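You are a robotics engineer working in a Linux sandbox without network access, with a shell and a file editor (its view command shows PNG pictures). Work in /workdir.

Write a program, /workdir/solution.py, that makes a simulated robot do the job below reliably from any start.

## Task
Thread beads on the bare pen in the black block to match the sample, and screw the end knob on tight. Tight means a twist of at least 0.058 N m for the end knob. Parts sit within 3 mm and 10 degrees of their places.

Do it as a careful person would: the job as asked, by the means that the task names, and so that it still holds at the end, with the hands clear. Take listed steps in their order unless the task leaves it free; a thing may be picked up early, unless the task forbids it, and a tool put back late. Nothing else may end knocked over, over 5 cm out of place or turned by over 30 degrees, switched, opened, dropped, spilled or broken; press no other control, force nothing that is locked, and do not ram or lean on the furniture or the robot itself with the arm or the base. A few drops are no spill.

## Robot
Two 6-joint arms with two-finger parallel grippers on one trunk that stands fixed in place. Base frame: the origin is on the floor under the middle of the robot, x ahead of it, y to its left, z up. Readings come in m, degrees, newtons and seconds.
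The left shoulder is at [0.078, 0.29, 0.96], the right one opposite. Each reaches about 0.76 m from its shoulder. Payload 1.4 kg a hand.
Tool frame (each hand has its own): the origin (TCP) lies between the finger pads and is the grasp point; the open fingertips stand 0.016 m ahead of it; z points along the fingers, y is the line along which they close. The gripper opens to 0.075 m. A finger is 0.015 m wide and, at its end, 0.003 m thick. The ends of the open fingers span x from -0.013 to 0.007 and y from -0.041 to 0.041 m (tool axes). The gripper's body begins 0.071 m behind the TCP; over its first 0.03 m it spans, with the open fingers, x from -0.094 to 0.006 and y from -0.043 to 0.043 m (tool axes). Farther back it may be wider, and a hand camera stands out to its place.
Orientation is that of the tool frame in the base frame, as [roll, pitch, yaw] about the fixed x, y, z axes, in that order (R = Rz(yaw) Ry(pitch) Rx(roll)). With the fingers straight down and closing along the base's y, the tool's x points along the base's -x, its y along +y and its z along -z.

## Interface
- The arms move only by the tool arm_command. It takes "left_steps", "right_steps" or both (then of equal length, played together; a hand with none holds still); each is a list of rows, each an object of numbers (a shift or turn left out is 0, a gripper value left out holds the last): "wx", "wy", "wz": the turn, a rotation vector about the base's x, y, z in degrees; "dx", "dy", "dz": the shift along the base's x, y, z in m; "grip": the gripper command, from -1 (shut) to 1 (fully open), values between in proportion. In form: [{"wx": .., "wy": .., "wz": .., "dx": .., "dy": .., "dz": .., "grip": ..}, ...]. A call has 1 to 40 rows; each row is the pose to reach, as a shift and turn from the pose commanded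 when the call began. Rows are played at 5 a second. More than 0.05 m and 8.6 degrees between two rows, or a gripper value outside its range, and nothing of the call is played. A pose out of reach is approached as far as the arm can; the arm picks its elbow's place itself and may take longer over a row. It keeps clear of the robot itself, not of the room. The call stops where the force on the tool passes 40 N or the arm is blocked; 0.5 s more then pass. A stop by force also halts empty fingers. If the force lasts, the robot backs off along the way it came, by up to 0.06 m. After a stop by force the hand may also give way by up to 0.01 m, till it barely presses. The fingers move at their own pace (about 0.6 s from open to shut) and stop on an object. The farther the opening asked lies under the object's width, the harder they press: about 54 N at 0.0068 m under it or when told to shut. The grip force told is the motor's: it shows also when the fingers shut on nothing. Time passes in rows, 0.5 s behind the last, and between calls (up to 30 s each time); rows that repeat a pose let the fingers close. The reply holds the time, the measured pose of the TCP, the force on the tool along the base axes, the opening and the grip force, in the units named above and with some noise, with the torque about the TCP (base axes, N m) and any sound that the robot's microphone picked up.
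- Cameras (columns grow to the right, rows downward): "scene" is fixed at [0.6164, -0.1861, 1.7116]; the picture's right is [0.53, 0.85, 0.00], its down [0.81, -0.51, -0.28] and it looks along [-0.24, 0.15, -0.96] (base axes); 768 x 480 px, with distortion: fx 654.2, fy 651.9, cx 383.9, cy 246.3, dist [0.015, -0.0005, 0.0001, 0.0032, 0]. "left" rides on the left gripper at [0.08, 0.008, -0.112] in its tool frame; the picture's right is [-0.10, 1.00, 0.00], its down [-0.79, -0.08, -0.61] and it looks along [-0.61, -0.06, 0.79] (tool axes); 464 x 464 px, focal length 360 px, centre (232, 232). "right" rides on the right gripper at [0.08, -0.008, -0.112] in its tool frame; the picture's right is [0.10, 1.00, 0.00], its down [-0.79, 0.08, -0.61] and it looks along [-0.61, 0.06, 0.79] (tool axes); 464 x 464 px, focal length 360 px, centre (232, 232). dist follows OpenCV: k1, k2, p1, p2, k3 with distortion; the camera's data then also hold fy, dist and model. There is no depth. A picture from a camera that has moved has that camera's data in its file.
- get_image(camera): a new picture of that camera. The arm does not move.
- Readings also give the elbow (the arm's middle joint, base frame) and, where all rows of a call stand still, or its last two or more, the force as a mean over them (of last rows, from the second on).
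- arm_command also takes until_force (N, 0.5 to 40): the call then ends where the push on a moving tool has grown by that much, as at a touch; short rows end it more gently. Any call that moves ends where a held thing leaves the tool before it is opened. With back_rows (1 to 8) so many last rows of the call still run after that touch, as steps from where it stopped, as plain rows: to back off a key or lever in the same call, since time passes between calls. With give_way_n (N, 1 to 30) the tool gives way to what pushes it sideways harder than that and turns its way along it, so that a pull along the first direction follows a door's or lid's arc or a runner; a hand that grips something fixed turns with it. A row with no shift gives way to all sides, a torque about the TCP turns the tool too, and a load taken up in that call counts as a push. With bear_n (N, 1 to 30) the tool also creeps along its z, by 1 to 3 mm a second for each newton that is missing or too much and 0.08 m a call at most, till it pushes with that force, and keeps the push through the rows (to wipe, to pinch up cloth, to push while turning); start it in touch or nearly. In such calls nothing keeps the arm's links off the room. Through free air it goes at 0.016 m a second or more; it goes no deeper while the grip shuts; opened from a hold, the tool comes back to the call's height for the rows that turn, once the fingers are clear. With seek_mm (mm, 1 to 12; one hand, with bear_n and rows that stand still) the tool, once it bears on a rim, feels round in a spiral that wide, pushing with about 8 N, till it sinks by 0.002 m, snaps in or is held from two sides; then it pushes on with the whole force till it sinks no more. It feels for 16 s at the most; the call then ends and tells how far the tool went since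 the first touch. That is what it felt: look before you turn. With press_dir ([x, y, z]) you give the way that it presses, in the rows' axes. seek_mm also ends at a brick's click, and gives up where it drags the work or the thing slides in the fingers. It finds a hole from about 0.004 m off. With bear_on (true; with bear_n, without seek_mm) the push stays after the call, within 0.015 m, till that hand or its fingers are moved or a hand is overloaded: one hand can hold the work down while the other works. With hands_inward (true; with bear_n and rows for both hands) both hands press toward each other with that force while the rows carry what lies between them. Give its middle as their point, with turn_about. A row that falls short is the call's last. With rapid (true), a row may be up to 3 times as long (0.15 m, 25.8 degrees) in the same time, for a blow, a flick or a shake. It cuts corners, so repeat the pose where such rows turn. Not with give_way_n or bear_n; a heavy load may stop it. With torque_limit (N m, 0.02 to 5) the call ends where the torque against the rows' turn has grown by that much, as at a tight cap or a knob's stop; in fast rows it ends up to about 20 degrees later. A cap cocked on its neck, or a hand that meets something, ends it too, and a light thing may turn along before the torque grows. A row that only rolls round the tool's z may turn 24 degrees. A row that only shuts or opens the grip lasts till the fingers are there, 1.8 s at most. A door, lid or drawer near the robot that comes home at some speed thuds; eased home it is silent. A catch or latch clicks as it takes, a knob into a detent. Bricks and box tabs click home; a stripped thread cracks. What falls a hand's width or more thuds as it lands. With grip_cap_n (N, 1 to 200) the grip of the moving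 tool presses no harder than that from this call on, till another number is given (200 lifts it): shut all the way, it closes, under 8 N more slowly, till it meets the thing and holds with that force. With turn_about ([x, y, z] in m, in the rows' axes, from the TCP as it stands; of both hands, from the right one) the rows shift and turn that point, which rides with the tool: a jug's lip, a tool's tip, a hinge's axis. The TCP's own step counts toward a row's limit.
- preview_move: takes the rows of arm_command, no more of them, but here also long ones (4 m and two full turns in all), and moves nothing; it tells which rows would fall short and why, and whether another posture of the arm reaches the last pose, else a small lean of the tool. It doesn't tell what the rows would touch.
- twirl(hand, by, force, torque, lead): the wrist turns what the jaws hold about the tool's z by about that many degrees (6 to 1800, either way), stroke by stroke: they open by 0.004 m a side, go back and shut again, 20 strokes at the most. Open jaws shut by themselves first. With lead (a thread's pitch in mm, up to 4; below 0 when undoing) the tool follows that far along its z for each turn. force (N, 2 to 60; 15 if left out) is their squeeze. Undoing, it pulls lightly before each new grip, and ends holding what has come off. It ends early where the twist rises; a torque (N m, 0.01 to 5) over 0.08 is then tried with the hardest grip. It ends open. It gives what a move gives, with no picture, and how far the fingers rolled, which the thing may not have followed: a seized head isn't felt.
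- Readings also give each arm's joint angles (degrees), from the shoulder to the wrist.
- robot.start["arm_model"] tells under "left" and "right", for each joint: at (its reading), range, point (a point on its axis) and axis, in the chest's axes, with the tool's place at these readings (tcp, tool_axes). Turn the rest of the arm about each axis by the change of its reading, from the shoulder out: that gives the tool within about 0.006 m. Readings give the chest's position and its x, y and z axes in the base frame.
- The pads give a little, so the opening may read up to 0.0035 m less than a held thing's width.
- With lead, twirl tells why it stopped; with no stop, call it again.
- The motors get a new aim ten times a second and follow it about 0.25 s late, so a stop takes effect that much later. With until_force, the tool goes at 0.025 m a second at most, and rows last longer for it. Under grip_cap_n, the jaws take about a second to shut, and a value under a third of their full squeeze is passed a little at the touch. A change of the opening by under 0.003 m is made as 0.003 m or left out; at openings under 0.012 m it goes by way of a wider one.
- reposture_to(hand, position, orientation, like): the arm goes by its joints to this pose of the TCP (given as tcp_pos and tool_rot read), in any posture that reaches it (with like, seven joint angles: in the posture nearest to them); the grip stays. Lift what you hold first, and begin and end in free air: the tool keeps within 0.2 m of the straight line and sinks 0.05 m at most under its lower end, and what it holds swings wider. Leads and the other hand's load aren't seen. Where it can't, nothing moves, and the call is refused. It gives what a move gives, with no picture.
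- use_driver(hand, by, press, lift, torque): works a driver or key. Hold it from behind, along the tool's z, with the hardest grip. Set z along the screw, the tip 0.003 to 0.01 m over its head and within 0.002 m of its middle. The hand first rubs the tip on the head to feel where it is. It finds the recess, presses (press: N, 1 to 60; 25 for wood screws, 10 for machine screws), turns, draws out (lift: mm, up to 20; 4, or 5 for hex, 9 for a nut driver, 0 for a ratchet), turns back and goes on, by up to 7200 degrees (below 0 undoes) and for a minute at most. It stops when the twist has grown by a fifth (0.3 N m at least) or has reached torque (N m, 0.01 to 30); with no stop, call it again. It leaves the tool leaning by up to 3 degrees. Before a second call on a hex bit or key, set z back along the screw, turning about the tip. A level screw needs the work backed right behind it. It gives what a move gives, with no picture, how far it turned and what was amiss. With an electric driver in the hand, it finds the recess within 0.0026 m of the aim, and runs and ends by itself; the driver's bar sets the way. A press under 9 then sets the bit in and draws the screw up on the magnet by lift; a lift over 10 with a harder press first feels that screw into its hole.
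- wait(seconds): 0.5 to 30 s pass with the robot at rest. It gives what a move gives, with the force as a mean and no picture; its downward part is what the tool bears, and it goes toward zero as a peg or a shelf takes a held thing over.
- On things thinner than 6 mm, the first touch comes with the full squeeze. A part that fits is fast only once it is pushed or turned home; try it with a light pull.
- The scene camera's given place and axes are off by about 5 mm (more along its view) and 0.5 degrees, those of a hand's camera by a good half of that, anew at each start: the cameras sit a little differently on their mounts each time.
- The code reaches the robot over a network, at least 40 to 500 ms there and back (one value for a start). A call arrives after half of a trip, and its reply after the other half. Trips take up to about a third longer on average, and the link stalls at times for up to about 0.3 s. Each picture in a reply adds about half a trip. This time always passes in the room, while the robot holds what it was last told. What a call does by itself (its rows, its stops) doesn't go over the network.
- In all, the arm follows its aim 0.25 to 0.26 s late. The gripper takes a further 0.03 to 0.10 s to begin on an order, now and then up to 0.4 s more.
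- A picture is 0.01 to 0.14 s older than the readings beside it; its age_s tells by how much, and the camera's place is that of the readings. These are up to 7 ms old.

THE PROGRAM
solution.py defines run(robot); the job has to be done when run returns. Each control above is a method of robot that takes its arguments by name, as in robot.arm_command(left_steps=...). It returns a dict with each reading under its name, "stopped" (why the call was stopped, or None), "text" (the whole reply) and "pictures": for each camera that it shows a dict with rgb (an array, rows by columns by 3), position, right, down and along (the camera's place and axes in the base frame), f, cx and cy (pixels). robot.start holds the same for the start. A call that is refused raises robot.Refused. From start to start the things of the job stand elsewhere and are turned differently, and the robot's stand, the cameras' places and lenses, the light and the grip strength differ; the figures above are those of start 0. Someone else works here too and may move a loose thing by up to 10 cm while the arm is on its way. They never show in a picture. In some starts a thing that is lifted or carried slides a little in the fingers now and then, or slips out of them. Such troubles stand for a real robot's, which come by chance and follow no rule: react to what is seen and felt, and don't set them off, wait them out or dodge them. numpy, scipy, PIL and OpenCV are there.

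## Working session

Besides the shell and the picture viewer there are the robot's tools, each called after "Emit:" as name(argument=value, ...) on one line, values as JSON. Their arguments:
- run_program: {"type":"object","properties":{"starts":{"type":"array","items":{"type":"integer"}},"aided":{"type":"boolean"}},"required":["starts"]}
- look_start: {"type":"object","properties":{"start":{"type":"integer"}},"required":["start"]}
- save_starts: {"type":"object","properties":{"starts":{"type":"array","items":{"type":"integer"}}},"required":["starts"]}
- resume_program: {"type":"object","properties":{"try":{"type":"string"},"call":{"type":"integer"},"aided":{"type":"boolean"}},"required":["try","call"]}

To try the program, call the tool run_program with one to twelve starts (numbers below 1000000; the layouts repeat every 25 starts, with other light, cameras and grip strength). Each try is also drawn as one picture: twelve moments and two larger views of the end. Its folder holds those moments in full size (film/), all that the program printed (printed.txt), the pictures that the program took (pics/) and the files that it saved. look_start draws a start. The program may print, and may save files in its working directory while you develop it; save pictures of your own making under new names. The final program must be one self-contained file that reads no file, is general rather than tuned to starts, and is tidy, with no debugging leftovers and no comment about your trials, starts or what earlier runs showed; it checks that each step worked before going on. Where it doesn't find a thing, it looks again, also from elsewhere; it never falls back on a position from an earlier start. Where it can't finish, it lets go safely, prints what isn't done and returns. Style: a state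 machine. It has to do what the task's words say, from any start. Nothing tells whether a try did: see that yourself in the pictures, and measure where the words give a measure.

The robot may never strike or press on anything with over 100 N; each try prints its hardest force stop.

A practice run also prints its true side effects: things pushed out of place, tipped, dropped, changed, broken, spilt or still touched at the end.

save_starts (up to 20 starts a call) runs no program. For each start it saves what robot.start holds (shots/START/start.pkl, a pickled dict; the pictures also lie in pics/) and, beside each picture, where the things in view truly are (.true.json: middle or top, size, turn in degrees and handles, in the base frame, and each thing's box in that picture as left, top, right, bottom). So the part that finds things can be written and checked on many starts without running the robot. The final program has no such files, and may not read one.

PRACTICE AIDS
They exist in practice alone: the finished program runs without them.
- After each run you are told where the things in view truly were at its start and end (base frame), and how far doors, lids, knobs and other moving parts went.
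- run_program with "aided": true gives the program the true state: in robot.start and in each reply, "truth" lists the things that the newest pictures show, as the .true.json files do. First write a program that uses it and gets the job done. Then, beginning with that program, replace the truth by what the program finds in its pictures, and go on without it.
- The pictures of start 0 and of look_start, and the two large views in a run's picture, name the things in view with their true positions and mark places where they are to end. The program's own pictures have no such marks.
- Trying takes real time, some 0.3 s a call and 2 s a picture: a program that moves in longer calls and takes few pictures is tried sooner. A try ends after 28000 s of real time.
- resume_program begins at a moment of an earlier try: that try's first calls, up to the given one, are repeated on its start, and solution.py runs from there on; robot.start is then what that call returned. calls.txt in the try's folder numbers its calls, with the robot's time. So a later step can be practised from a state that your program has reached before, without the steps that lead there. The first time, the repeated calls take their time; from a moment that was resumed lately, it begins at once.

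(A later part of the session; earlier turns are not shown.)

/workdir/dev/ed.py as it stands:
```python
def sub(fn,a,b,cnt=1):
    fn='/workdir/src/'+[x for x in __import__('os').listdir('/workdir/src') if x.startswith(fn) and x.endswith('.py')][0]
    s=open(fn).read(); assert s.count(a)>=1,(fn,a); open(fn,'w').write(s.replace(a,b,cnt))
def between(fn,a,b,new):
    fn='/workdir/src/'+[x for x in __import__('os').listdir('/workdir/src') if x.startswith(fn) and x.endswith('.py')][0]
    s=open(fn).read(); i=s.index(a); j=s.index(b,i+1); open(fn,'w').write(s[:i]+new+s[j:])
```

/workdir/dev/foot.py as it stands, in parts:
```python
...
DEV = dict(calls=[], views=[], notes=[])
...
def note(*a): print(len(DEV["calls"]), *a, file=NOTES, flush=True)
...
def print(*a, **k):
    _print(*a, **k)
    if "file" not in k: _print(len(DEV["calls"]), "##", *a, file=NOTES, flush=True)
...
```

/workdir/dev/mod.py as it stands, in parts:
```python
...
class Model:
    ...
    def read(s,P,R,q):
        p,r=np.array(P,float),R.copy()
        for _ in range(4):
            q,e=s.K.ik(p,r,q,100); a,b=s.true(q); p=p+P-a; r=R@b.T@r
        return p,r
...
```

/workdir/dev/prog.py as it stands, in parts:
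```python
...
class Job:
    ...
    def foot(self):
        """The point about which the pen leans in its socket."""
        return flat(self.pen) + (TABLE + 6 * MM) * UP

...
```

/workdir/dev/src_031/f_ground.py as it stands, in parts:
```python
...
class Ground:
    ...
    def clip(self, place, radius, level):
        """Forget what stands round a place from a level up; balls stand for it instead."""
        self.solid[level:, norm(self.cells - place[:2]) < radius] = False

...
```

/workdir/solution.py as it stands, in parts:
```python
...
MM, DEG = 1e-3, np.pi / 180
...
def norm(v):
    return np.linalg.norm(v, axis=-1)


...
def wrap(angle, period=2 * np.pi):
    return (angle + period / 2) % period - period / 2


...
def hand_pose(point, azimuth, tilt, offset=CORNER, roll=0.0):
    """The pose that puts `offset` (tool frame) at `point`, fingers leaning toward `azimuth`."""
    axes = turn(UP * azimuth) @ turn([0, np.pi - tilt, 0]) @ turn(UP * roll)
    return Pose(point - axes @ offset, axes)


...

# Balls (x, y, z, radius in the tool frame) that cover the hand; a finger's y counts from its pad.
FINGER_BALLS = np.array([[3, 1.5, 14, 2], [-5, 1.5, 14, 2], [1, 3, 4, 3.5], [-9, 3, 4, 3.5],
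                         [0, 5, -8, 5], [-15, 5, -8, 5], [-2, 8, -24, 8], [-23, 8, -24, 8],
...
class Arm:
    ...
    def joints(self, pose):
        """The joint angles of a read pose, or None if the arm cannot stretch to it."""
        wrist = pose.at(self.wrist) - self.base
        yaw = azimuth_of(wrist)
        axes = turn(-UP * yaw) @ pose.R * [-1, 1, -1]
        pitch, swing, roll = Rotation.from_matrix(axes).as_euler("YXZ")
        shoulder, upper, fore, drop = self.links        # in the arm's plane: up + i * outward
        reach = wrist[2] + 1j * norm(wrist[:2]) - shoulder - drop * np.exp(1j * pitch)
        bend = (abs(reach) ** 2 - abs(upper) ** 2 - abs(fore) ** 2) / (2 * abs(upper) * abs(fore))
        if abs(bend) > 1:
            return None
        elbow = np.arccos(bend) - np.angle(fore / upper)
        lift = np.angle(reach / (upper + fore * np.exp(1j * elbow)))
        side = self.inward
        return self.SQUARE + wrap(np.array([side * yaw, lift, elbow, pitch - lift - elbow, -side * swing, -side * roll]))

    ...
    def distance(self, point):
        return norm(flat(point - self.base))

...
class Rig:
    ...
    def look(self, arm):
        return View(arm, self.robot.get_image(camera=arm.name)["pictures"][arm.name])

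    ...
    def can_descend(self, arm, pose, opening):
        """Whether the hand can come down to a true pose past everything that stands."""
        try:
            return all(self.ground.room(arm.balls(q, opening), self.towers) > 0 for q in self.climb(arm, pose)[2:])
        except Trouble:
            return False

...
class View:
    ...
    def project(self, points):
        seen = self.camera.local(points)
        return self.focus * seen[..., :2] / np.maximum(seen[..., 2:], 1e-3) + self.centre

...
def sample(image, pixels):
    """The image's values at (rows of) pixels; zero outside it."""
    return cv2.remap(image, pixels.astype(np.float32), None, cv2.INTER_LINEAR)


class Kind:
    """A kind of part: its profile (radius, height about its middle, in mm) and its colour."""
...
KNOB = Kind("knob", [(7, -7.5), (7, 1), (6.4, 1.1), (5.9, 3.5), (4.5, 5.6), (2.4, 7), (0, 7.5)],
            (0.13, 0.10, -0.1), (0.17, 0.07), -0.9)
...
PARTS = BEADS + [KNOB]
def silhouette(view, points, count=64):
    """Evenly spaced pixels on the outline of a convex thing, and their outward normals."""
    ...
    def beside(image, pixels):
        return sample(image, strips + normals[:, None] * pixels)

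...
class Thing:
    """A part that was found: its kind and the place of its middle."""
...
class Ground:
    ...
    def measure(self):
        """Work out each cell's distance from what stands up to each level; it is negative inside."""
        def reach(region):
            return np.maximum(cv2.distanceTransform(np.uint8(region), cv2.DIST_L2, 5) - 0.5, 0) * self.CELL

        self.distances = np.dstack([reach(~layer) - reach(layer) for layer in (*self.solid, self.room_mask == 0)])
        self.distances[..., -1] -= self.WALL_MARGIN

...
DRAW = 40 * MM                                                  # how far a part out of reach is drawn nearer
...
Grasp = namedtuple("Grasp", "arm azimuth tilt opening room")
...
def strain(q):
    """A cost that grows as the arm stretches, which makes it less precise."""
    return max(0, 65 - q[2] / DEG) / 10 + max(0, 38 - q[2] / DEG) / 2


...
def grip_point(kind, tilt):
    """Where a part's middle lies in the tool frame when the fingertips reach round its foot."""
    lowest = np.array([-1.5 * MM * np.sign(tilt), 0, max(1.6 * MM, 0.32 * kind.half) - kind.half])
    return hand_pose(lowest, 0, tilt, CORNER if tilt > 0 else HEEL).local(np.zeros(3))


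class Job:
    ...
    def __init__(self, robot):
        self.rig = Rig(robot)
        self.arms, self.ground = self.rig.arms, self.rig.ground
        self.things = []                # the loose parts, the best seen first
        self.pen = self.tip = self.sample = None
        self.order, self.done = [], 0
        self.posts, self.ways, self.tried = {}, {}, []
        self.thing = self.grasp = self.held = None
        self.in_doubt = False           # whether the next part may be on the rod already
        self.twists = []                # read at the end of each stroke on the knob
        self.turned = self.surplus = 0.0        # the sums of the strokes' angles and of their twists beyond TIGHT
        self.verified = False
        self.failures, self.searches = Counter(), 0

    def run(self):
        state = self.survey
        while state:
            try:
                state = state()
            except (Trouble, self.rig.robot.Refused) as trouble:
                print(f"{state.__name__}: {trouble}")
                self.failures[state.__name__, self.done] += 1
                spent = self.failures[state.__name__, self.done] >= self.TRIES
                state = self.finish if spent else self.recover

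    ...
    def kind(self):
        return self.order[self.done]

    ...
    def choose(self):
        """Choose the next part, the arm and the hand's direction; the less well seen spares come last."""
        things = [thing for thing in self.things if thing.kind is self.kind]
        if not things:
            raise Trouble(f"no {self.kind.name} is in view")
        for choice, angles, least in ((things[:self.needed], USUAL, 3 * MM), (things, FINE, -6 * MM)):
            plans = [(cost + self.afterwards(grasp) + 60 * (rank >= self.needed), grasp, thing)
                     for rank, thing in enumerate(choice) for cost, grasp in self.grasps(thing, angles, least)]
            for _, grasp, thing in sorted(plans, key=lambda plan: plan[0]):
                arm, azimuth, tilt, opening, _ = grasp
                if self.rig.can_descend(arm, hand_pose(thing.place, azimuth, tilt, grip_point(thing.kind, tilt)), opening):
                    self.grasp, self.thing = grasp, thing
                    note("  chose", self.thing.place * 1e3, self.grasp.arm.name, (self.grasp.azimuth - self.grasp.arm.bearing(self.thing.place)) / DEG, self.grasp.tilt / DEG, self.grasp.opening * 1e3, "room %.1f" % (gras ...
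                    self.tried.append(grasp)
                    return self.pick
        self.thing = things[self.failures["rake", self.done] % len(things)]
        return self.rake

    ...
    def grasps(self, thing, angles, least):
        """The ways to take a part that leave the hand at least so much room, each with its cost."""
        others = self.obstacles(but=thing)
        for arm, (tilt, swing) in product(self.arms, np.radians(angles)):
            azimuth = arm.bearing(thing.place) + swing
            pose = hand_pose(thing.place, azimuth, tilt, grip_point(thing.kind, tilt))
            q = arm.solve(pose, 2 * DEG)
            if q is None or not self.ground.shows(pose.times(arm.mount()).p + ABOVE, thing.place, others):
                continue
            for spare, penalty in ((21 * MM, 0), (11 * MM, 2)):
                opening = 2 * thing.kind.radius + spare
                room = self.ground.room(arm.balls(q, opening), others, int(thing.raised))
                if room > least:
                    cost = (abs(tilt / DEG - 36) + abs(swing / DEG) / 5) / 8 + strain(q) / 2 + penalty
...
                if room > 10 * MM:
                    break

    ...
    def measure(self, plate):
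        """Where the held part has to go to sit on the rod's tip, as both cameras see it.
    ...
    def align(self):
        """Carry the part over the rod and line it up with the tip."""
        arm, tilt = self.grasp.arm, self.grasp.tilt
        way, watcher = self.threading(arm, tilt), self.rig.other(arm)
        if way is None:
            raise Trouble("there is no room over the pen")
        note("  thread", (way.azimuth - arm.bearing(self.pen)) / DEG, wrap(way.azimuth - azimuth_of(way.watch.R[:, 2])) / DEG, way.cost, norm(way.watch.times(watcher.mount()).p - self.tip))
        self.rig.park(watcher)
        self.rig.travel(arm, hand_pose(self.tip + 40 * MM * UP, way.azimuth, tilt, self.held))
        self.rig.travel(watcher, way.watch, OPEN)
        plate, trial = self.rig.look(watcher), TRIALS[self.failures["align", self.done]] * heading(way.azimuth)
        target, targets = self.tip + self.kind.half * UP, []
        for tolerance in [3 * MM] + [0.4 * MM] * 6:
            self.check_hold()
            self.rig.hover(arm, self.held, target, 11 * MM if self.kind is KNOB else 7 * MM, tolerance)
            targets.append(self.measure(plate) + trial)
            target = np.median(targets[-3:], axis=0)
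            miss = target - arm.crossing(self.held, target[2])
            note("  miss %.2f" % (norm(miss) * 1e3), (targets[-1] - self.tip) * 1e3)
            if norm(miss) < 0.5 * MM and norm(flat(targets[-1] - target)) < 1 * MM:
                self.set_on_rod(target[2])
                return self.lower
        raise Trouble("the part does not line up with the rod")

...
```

Emit:
run_program(starts=[467,492,517,542,448,435], aided=true)

```text
start 467: the program ran to its end; ended at 926 s after 343 calls; force stops 0; side effects: none; picture: runs/052_start467/film.png
truly, at the start (base frame, m): gold spacer bead middle [0.494, 0.131, 0.744], turned -143.0 degrees; purple round bead middle [0.62, 0.134, 0.747], turned -54.0 degrees; white faceted bead middle [0.448, 0.077, 0.745], turned -22.0 degrees; pink melon bead middle [0.469, 0.273, 0.748], turned 37.0 degrees; teal round bead middle [0.522, -0.098, 0.747], turned 75.0 degrees; gold spacer bead middle [0.645, 0.054, 0.744], turned 49.0 degrees; end knob middle [0.491, -0.191, 0.748], turned -168.0 degrees; sliding lid middle [0.516, 0.462, 0.749], turned 0.0 degrees; pin board middle [0.547, -0.06, 0.747], turned -93.0 degrees; bare pen middle [0.561, 0.06, 0.822], turned -90.0 degrees; blue faceted bead middle [0.573, -0.061, 0.755], turned -93.0 degrees; pen block middle [0.561, 0.06, 0.764], turned -90.0 degrees
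truly, at the end (base frame, m): gold spacer bead middle [0.56, 0.061, 0.824], turned 152.0 degrees; purple round bead middle [0.56, 0.061, 0.835], turned -53.0 degrees; white faceted bead middle [0.56, 0.061, 0.847], turned -53.0 degrees; pink melon bead middle [0.561, 0.062, 0.86], turned -25.0 degrees; teal round bead middle [0.561, 0.062, 0.876], turned 45.0 degrees; gold spacer bead middle [0.561, 0.062, 0.887], turned 46.0 degrees; end knob middle [0.561, 0.062, 0.901], turned 176.0 degrees
sample: gold, purple, white, pink, teal, gold, knob
the gold is on the rod
the purple is on the rod
the white is on the rod
the pink is on the rod
the teal is on the rod
pick: the fingers do not get to the part
the gold is on the rod
the knob is on the rod
not done: tightening the knob, the check against the sample
calls 343 views 100 real 418 cpu 40 rss 299 (-1, -1) (-1, -1)

start 492: the program ran to its end; ended at 1138 s after 417 calls; force stops 0; side effects: none; picture: runs/052_start492/film.png
truly, at the start (base frame, m): gold spacer bead middle [0.494, 0.131, 0.744], turned -143.0 degrees; purple round bead middle [0.62, 0.134, 0.747], turned -54.0 degrees; white faceted bead middle [0.448, 0.077, 0.745], turned -22.0 degrees; pink melon bead middle [0.469, 0.273, 0.748], turned 37.0 degrees; teal round bead middle [0.522, -0.098, 0.747], turned 75.0 degrees; end knob middle [0.491, -0.191, 0.748], turned -168.0 degrees; sliding lid middle [0.516, 0.462, 0.749], turned 0.0 degrees; pin board middle [0.547, -0.06, 0.747], turned -93.0 degrees; bare pen middle [0.561, 0.06, 0.822], turned -90.0 degrees; blue faceted bead middle [0.573, -0.061, 0.755], turned -93.0 degrees; pen block middle [0.561, 0.06, 0.764], turned -90.0 degrees
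truly, at the end (base frame, m): gold spacer bead middle [0.56, 0.06, 0.824], turned -109.0 degrees; purple round bead middle [0.56, 0.06, 0.835], turned -53.0 degrees; white faceted bead middle [0.56, 0.06, 0.847], turned -57.0 degrees; pink melon bead middle [0.56, 0.06, 0.86], turned -26.0 degrees; teal round bead middle [0.56, 0.059, 0.876], turned 54.0 degrees; gold spacer bead middle [0.56, 0.059, 0.887], turned 47.0 degrees; end knob middle [0.56, 0.059, 0.901], turned 175.0 degrees
sample: gold, purple, white, pink, teal, gold, knob
pick: the gold is no longer where it was
the gold is on the rod
the purple is on the rod
the white is on the rod
the pink is on the rod
align: the part does not line up with the rod
the teal is on the rod
the gold is on the rod
the knob is on the rod
not done: tightening the knob, the check against the sample
calls 417 views 118 real 494 cpu 41 rss 298 (-1, -1) (-1, -1)

start 517: the program ran to its end; ended at 957 s after 355 calls; force stops 0; side effects: none; picture: runs/052_start517/film.png
truly, at the start (base frame, m): gold spacer bead middle [0.494, 0.131, 0.744], turned -143.0 degrees; purple round bead middle [0.62, 0.134, 0.747], turned -54.0 degrees; white faceted bead middle [0.448, 0.077, 0.745], turned -22.0 degrees; pink melon bead middle [0.469, 0.273, 0.748], turned 37.0 degrees; teal round bead middle [0.522, -0.098, 0.747], turned 75.0 degrees; end knob middle [0.491, -0.191, 0.748], turned -168.0 degrees; sliding lid middle [0.516, 0.462, 0.749], turned 0.0 degrees; pin board middle [0.547, -0.06, 0.747], turned -93.0 degrees; bare pen middle [0.561, 0.06, 0.822], turned -90.0 degrees; blue faceted bead middle [0.573, -0.061, 0.755], turned -93.0 degrees; pen block middle [0.561, 0.06, 0.764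], turned -90.0 degrees
truly, at the end (base frame, m): gold spacer bead middle [0.56, 0.06, 0.824], turned 151.0 degrees; purple round bead middle [0.56, 0.06, 0.835], turned -54.0 degrees; white faceted bead middle [0.561, 0.06, 0.847], turned -56.0 degrees; pink melon bead middle [0.56, 0.06, 0.86], turned -26.0 degrees; teal round bead middle [0.56, 0.06, 0.876], turned 112.0 degrees; gold spacer bead middle [0.56, 0.06, 0.887], turned 46.0 degrees; end knob middle [0.56, 0.06, 0.901], turned -127.0 degrees
sample: gold, purple, white, pink, teal, gold, knob
the gold is on the rod
the purple is on the rod
the white is on the rod
align: the pink did not go onto the rod
the pink is on the rod
pick: the fingers do not hold the teal
the teal is on the rod
the gold is on the rod
the knob is on the rod
not done: tightening the knob, the check against the sample
calls 355 views 103 real 419 cpu 39 rss 298 (-1, -1) (-1, -1)

start 542: the program ran to its end; ended at 1239 s after 482 calls; force stops 0; side effects: none; picture: runs/052_start542/film.png
truly, at the start (base frame, m): gold spacer bead middle [0.494, 0.131, 0.744], turned -143.0 degrees; purple round bead middle [0.62, 0.134, 0.747], turned -54.0 degrees; white faceted bead middle [0.448, 0.077, 0.745], turned -22.0 degrees; pink melon bead middle [0.469, 0.274, 0.748], turned 37.0 degrees; teal round bead middle [0.522, -0.098, 0.747], turned 75.0 degrees; end knob middle [0.491, -0.191, 0.748], turned -168.0 degrees; pin board middle [0.547, -0.06, 0.747], turned -93.0 degrees; sliding lid middle [0.516, 0.462, 0.749], turned 0.0 degrees; blue faceted bead middle [0.573, -0.061, 0.755], turned -93.0 degrees; bare pen middle [0.561, 0.06, 0.822], turned -90.0 degrees; pen block middle [0.561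, 0.06, 0.764], turned -90.0 degrees
truly, at the end (base frame, m): gold spacer bead middle [0.561, 0.06, 0.824], turned -180.0 degrees; purple round bead middle [0.561, 0.059, 0.835], turned -54.0 degrees; white faceted bead middle [0.561, 0.059, 0.847], turned -59.0 degrees; pink melon bead middle [0.56, 0.059, 0.86], turned -26.0 degrees; teal round bead middle [0.56, 0.058, 0.876], turned 44.0 degrees; gold spacer bead middle [0.56, 0.058, 0.887], turned 45.0 degrees; end knob middle [0.561, 0.058, 0.901], turned -127.0 degrees
sample: gold, purple, white, pink, teal, gold, knob
pick: the fingers do not hold the gold
the gold is on the rod
the purple is on the rod
the white is on the rod
the pink is on the rod
the teal is on the rod
pick: the fingers do not get to the part
pick: a place is out of the left arm's reach
the gold is on the rod
the knob is on the rod
not done: tightening the knob, the check against the sample
calls 482 views 145 real 529 cpu 53 rss 300 (-1, -1) (-1, -1)

start 448: the program ran to its end; ended at 1007 s after 380 calls; force stops 0; side effects: none; picture: runs/052_start448/film.png
truly, at the start (base frame, m): gold spacer bead middle [0.467, 0.161, 0.744], turned 157.0 degrees; purple round bead middle [0.548, 0.212, 0.747], turned 56.0 degrees; white faceted bead middle [0.431, -0.087, 0.745], turned -147.0 degrees; pink melon bead middle [0.428, 0.121, 0.748], turned 150.0 degrees; teal round bead middle [0.5, 0.353, 0.747], turned 84.0 degrees; gold spacer bead middle [0.586, 0.043, 0.744], turned -161.0 degrees; end knob middle [0.705, -0.036, 0.748], turned -112.0 degrees; pin board middle [0.529, 0.24, 0.747], turned -90.0 degrees; bare pen middle [0.561, 0.11, 0.822], turned -90.0 degrees; pen block middle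 [0.561, 0.11, 0.764], turned -90.0 degrees; pin board middle [0.529, -0.02, 0.747], turned -90.0 degrees; yellow round bead middle [0.607, 0.24, 0.757], turned -90.0 degrees; blue faceted bead middle [0.555, -0.02, 0.755], turned -90.0 degrees; sliding lid middle [0.516, 0.512, 0.749], turned 0.0 degrees; sample stand middle [0.706, 0.274, 0.823], turned -88.0 degrees
truly, at the end (base frame, m): gold spacer bead middle [0.56, 0.109, 0.824], turned 103.0 degrees; purple round bead middle [0.56, 0.109, 0.835], turned 76.0 degrees; white faceted bead middle [0.56, 0.109, 0.847], turned -172.0 degrees; pink melon bead middle [0.56, 0.108, 0.86], turned 106.0 degrees; teal round bead middle [0.56, 0.108, 0.876], turned 6.0 degrees; gold spacer bead middle [0.561, 0.108, 0.887], turned -144.0 degrees; end knob middle [0.561, 0.108, 0.901], turned -74.0 degrees
sample: gold, purple, white, pink, teal, gold, knob
the gold is on the rod
the purple is on the rod
the white is on the rod
the pink is on the rod
the teal is on the rod
the gold is on the rod
align: the part does not line up with the rod
the knob is on the rod
not done: tightening the knob, the check against the sample
calls 380 views 104 real 449 cpu 37 rss 300 (-1, -1) (-1, -1)

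start 435: the program ran to its end; ended at 999 s after 356 calls; force stops 0; side effects: none; picture: runs/052_start435/film.png
truly, at the start (base frame, m): gold spacer bead middle [0.734, -0.038, 0.744], turned -95.0 degrees; purple round bead middle [0.38, 0.067, 0.747], turned 104.0 degrees; white faceted bead middle [0.482, 0.04, 0.745], turned -123.0 degrees; pink melon bead middle [0.469, -0.022, 0.748], turned -44.0 degrees; teal round bead middle [0.371, -0.079, 0.747], turned 6.0 degrees; gold spacer bead middle [0.661, 0.0, 0.744], turned -124.0 degrees; end knob middle [0.416, -0.056, 0.748], turned -157.0 degrees; pin board middle [0.529, -0.12, 0.747], turned -90.0 degrees; pin board middle [0.529, 0.14, 0.747], turned -90.0 degrees; blue faceted bead middle [0.555, -0.12, 0.755], turned -90.0 degrees; bare pen middle [0.561, 0.01, 0.822], turned -90.0 degrees; pen block middle [0.561, 0.01, 0.764], turned -90.0 degrees; yellow round bead middle [0.607, 0.14, 0.757], turned -90.0 degrees; sample stand middle [0.605, 0.252, 0.823], turned -50.0 degrees; sliding lid middle [0.516, 0.412, 0.749], turned 0.0 degrees
truly, at the end (base frame, m): gold spacer bead middle [0.56, 0.01, 0.887], turned -38.0 degrees; purple round bead middle [0.56, 0.01, 0.835], turned 117.0 degrees; white faceted bead middle [0.561, 0.01, 0.847], turned -135.0 degrees; pink melon bead middle [0.561, 0.01, 0.86], turned -17.0 degrees; teal round bead middle [0.56, 0.01, 0.876], turned 32.0 degrees; gold spacer bead middle [0.56, 0.01, 0.824], turned -84.0 degrees; end knob middle [0.561, 0.01, 0.901], turned -131.0 degrees
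sample: gold, purple, white, pink, teal, gold, knob
the gold is on the rod
the purple is on the rod
pick: the white is no longer where it was
the white is on the rod
the pink is on the rod
the teal is on the rod
the gold is on the rod
the knob is on the rod
not done: tightening the knob, the check against the sample
calls 356 views 100 real 434 cpu 42 rss 296 (-1, -1) (-1, -1)
```

```bash
cd /workdir; cat > build.sh <<'E'
#!/bin/sh
# build.sh [final | extra files...]
cd /workdir
cat src/*.py > dev/prog.py
if [ "$1" = final ]; then grep -v '^ *\(note(\|DEV\.\)' dev/prog.py > solution.py; else cat dev/prog.py "$@" dev/foot.py > solution.py; fi
python -m py_compile solution.py && wc -l solution.py
E
./build.sh final; grep -n "note\|DEV" solution.py; awk 'length>120{print FILENAME": "FNR": "length}' solution.py; python -m pyflakes solution.py 2>&1 | head; cat src/e_calibrate.py; python - <<'E'
import ast,re,collections
s=open('/workdir/solution.py').read(); t=ast.parse(s)
names=set()
for n in ast.walk(t):
    if isinstance(n,(ast.FunctionDef,ast.ClassDef)): names.add(n.name)
    if isinstance(n,ast.Name) and isinstance(n.ctx,ast.Store): names.add(n.id)
    if isinstance(n,ast.Attribute) and isinstance(n.ctx,ast.Store): names.add(n.attr)
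print([n for n in names if len(re.findall(r'\b'+n+r'\b',s))<2])
for f in ast.walk(t):
    if isinstance(f,ast.FunctionDef):
        st={n.id for n in ast.walk(f) if isinstance(n,ast.Name) and isinstance(n.ctx,ast.Store)}|{a.arg for a in f.args.args}
        ld={n.id for n in ast.walk(f) if isinstance(n,ast.Name) and isinstance(n.ctx,ast.Load)}
        if st-ld-{'_','self'}: print(f.name,st-ld)
E
```

```text
1661 solution.py
solution.py: 110: 121
solution.py: 189: 121
solution.py: 587: 122
solution.py: 629: 121
solution.py: 664: 122
solution.py: 925: 125
solution.py: 941: 121
solution.py: 1145: 124
solution.py: 1152: 131
solution.py: 1263: 123
solution.py: 1294: 122
solution.py: 1538: 124
python3.13: No module named pyflakes
# ---------------------------------------------------------------- calibration

def find_fingertips(arm, views):
    """Place the open fingertips, which stay dark in all of an arm's views, in its camera's frame."""
    zoom, reach = 4, 30
    brightest = np.max([view.colour[..., 2] for view in views], axis=0)
    span = np.array([0, OPEN / 2 + 1.6 * MM, 0])
    rays = []
    for tip in (CORNER - span, CORNER + span):
        seen = arm.given_mount.local(tip)
        grid = np.dstack(np.meshgrid(*[np.arange(-reach, reach, 1 / zoom)] * 2))
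        grid += views[0].focus * seen[:2] / seen[2] + views[0].centre
        patch = np.exp(sample(brightest, grid))
        dark = patch < np.mean(np.percentile(patch, [4, 70]))
        labels = cv2.connectedComponents(dark.astype(np.uint8))[1]
        finger = grid[labels == 1 + np.bincount(labels[-1], minlength=2)[1:].argmax()]
        if len(finger) < 100:
            raise Trouble(f"the {arm.name} camera does not show its fingertips")
        top = finger[:, 1].min()
        pixel = [finger[finger[:, 1] < top + 3, 0].mean(), top]
        rays.append(np.r_[(pixel - views[0].centre) / views[0].focus, 1])
    depths = np.linalg.lstsq(np.c_[-rays[0], rays[1]], 2 * span @ arm.given_mount.R, rcond=None)[0]
    arm.tips = depths @ rays / 2


def adjust(arms, points, slack, sightings, noise):
    """Fit the arms' errors and the points to sightings (view, point's number, pixel).

    The points stay within about `slack` (x, y, z each) of where they are given.
    """
    views = {view for view, _, _ in sightings}
    count = len(Arm.SPREAD)
    expected = np.r_[np.tile(Arm.EXPECTED, len(arms)), points.ravel()]
    weights = np.r_[np.tile(Arm.SPREAD, len(arms)), slack.ravel()] ** -2.0
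    state = np.r_[np.concatenate([arm.errors for arm in arms]), points.ravel()]
    first = count * len(arms)
    for _ in range(6):
        normal, pull = np.diag(weights), weights * (expected - state)
        twists = {view: view.arm.twists(view) for view in views}
        for view, number, pixel in sightings:
            own, place = count * arms.index(view.arm) + np.arange(count), first + 3 * number + np.arange(3)
            point = state[place]
            seen = view.camera.local(point)
            slope = view.focus / seen[2] * np.c_[np.eye(2), -seen[:2] / seen[2]] @ view.camera.R.T
            rows = np.c_[slope @ np.c_[-np.eye(3), skew(point - view.camera.p)] @ twists[view], slope]
            miss = pixel - view.project(point)
            weight = 1 / (noise ** 2 + miss @ miss / 4)
            columns = np.r_[own, place]
            normal[np.ix_(columns, columns)] += weight * rows.T @ rows
            pull[columns] += weight * rows.T @ miss
        state = state + np.linalg.solve(normal, pull)
        for arm, errors in zip(arms, state[:first].reshape(-1, count)):
            arm.errors = errors.copy()
        for view in views:
            view.place()
    return state[first:].reshape(-1, 3)


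def calibrate(arms, views):
    """Fit the arms to the sightings of beads, matching them ever more strictly."""
    sightings = {kind: spot(views, kind) for kind in BEADS}
    for gate, noise in ((45, 8), (15, 2), (7, 0.8), (4, 0.5)):
        things = [thing for kind in BEADS if gate < 10 or kind.name not in ("gold", "white")
                  for thing in gather(sightings[kind], kind, gate)[:2 if kind.name == "gold" else 1]]
        if len(things) < 3:
            raise Trouble("too few beads in view to calibrate the arms")
        wood = np.array([np.median([s.wood for s in thing.sightings]) for thing in things])
        places = [meet(thing.sightings, thing.kind.levels[int(share > 0.4)]) for thing, share in zip(things, wood)]
        slack = np.c_[np.full((len(things), 2), 0.1), np.where(abs(wood - 0.4) < 0.25, 6, 0.4) * MM]
        seen = [(s.view, number, s.pixel) for number, thing in enumerate(things) for s in thing.sightings]
        adjust(arms, np.array(places), slack, seen, noise)
        for view in views:
            view.place()


[]
```

```bash
cd /workdir; awk 'length>120{print FNR": "$0}' solution.py
```

```text
110: CAMERA_BALLS = np.array([*product((-10.5, 10.5), (-10.5, 10.5), (-22, -3), [3]), (0, 0, -12, 13)]) * MM   # its own frame
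189:         return self.SQUARE + wrap(np.array([side * yaw, lift, elbow, pitch - lift - elbow, -side * swing, -side * roll]))
587: DOME = Kind("dome", KNOB.profile[1:] / MM, KNOB.colour, KNOB.spread, KNOB.darkest)     # the knob's side mirrors the table
629:     inside, outside = [np.mean([beside(np.float32(mask), side * depth) for depth in depths], axis=0) for side in (-1, 1)]
664:     (near, out_near), (far, out_far), (rim, out) = [silhouette(view, points) for points in (*fingers, part + kind.points)]
925:         return tuple(np.clip(np.rint((points[:, :2] - self.ORIGIN) / self.CELL), 0, np.subtract(self.SIZE, 1)).astype(int).T)
941:         self.solid[1:] = [cv2.morphologyEx(np.uint8(level), cv2.MORPH_OPEN, np.ones((5, 5))) for level in self.solid[1:]]
1145:             colour = np.median([sample(s.view.colour, s.view.project(top)[None]) for s in barrel.sightings], axis=(0, 1, 2))
1152:         fresh = [Thing(thing.kind, thing.place) for thing in things if thing.kind in PARTS and norm(thing.place - self.pen) < 0.45]
1263:                 if self.rig.can_descend(arm, hand_pose(thing.place, azimuth, tilt, grip_point(thing.kind, tilt)), opening):
1294:                     yield cost + np.interp(room / MM, [-6, 3, 10], [35, 3.5, 0]), Grasp(arm, azimuth, tilt, opening, room)
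1538:                     cost = -count + abs(first + count // 2 - 12) / 3 + abs(tilt / DEG - 40) / 5 + 5 * arm.distance(self.pen)
```

```bash
cd /workdir/dev; cat > e30.py <<'E'
from ed import *
sub('b','''CAMERA_BALLS = np.array([*product((-10.5, 10.5), (-10.5, 10.5), (-22, -3), [3]), (0, 0, -12, 13)]) * MM   # its own frame''',
'''CAMERA_BALLS = np.array([*product((-10.5, 10.5), (-10.5, 10.5), (-22, -3), [3]), (0, 0, -12, 13)]) * MM''')
sub('b','''# Balls (x, y, z, radius in the tool frame) that cover the hand; a finger's y counts from its pad.
''','''# Balls (x, y, z, radius) that cover the hand, in the tool frame. A finger's y counts from its pad,
# and the camera's balls are given in its own frame.
''')
sub('b','''        side = self.inward
        return self.SQUARE + wrap(np.array([side * yaw, lift, elbow, pitch - lift - elbow, -side * swing, -side * roll]))''',
'''        angles = [self.inward * yaw, lift, elbow, pitch - lift - elbow, -self.inward * swing, -self.inward * roll]
        return self.SQUARE + wrap(np.array(angles))''')
sub('d','''DOME = Kind("dome", KNOB.profile[1:] / MM, KNOB.colour, KNOB.spread, KNOB.darkest)     # the knob's side mirrors the table''',
'''DOME = Kind("dome", KNOB.profile[1:] / MM, KNOB.colour, KNOB.spread, KNOB.darkest)      # the knob's clearest part''')
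sub('d','''    inside, outside = [np.mean([beside(np.float32(mask), side * depth) for depth in depths], axis=0) for side in (-1, 1)]''',
'''    inside, outside = [np.mean([beside(np.float32(mask), way) for way in side * depths], axis=0) for side in (-1, 1)]''')
sub('d','''    (near, out_near), (far, out_far), (rim, out) = [silhouette(view, points) for points in (*fingers, part + kind.points)]''',
'''    (near, out_near), (far, out_far) = [silhouette(view, finger) for finger in fingers]
    rim, out = silhouette(view, part + kind.points)''')
sub('f','''        return tuple(np.clip(np.rint((points[:, :2] - self.ORIGIN) / self.CELL), 0, np.subtract(self.SIZE, 1)).astype(int).T)''',
'''        cells = np.rint((points[:, :2] - self.ORIGIN) / self.CELL).astype(int)
        return tuple(np.clip(cells, 0, np.subtract(self.SIZE, 1)).T)''')
sub('f','''        self.solid[1:] = [cv2.morphologyEx(np.uint8(level), cv2.MORPH_OPEN, np.ones((5, 5))) for level in self.solid[1:]]''',
'''        for level in self.solid[1:]:
            level[:] = cv2.morphologyEx(np.uint8(level), cv2.MORPH_OPEN, np.ones((5, 5)))''')
sub('g','''            colour = np.median([sample(s.view.colour, s.view.project(top)[None]) for s in barrel.sightings], axis=(0, 1, 2))''',
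'''            colours = [sample(s.view.colour, s.view.project(top)[None]) for s in barrel.sightings]
            colour = np.median(colours, axis=(0, 1, 2))''')
sub('g','''        fresh = [Thing(thing.kind, thing.place) for thing in things if thing.kind in PARTS and norm(thing.place - self.pen) < 0.45]''',
'''        fresh = [Thing(thing.kind, thing.place) for thing in things
                 if thing.kind in PARTS and norm(thing.place - self.pen) < 0.45]''')
sub('g','''                arm, azimuth, tilt, opening, _ = grasp
                if self.rig.can_descend(arm, hand_pose(thing.place, azimuth, tilt, grip_point(thing.kind, tilt)), opening):''',
'''                pose = hand_pose(thing.place, grasp.azimuth, grasp.tilt, grip_point(thing.kind, grasp.tilt))
                if self.rig.can_descend(grasp.arm, pose, grasp.opening):''')
sub('g','''                    cost = (abs(tilt / DEG - 36) + abs(swing / DEG) / 5) / 8 + strain(q) / 2 + penalty
                    yield cost + np.interp(room / MM, [-6, 3, 10], [35, 3.5, 0]), Grasp(arm, azimuth, tilt, opening, room)''',
'''                    cost = (abs(tilt / DEG - 36) + abs(swing / DEG) / 5) / 8 + strain(q) / 2 + penalty
                    cost += np.interp(room / MM, [-6, 3, 10], [35, 3.5, 0])
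                    yield cost, Grasp(arm, azimuth, tilt, opening, room)''')
sub('g','''                    cost = -count + abs(first + count // 2 - 12) / 3 + abs(tilt / DEG - 40) / 5 + 5 * arm.distance(self.pen)
                    plans.append((cost, arm, tilt, azimuths[first:first + count]))''',
'''                    cost = abs(first + count // 2 - 12) / 3 + abs(tilt / DEG - 40) / 5 + 5 * arm.distance(self.pen)
                    plans.append((cost - count, arm, tilt, azimuths[first:first + count]))''')
sub('g','''TRIALS = np.array([0, 0, 0.9, -0.9, 0, 1.5, -1.5, 0, 0]) * MM   # lengthwise offsets of the tries at the rod''',
'''NUDGES = np.array([0, 0, 0.9, -0.9, 0, 1.5, -1.5, 0, 0]) * MM   # lengthwise offsets after each miss of the rod''')
sub('g','''        plate, trial = self.rig.look(watcher), TRIALS[''','''        plate, nudge = self.rig.look(watcher), NUDGES[''')
sub('g','''self.measure(plate) + trial)''','''self.measure(plate) + nudge)''')
sub('g','''            except (Trouble, self.rig.robot.Refused) as trouble:
                print(f"{state.__name__}: {trouble}")''','''            except self.troubles as trouble:
                print(f"{state.__name__}: {trouble}")''')
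sub('g','''            except (Trouble, self.rig.robot.Refused) as trouble:
                print(f"finish''','''            except self.troubles as trouble:
                print(f"finish''')
sub('g','''        self.failures, self.searches = Counter(), 0
''','''        self.failures, self.searches = Counter(), 0
        self.troubles = Trouble, robot.Refused, ValueError, cv2.error       # the last two: fits without a solution
''')
E
python e30.py; cd ..; ./build.sh final; awk 'length>120{print FNR": "$0}' solution.py; python -c "
import numpy as np; print(issubclass(np.linalg.LinAlgError, ValueError))"; ./build.sh; cd dev; python w69.py 2>&1 | grep "|" | cut -c1-200 | head -30
```

```text
1669 solution.py
True
1724 solution.py
043_start133 | teal right sw 10 t -30 room 10.2 PUT 0.5s
045_start209 | pink left sw -30 t 45 room 3.0 0.3s
048_start335 | gold right sw 0 t 42 room 2.5 1.8s | gold RAKE
048_start312 | gold right sw 0 t -30 room 16.6 PUT 0.5s
048_start315 | gold right sw 0 t -20 room 10.9 PUT 0.4s
048_start317 | gold left sw -30 t 38 room -2.6 1.1s
048_start323 | purple left sw -80 t 25 room -0.6 3.0s
```

```bash
cd /workdir && ./build.sh final && wc -l solution.py && python -c "import ast;ast.parse(open('solution.py').read())" && grep -n "note(\|DEV\." solution.py | head; cp solution.py dev/solution_final_candidate1.py
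```

```text
1669 solution.py
1669 solution.py
```

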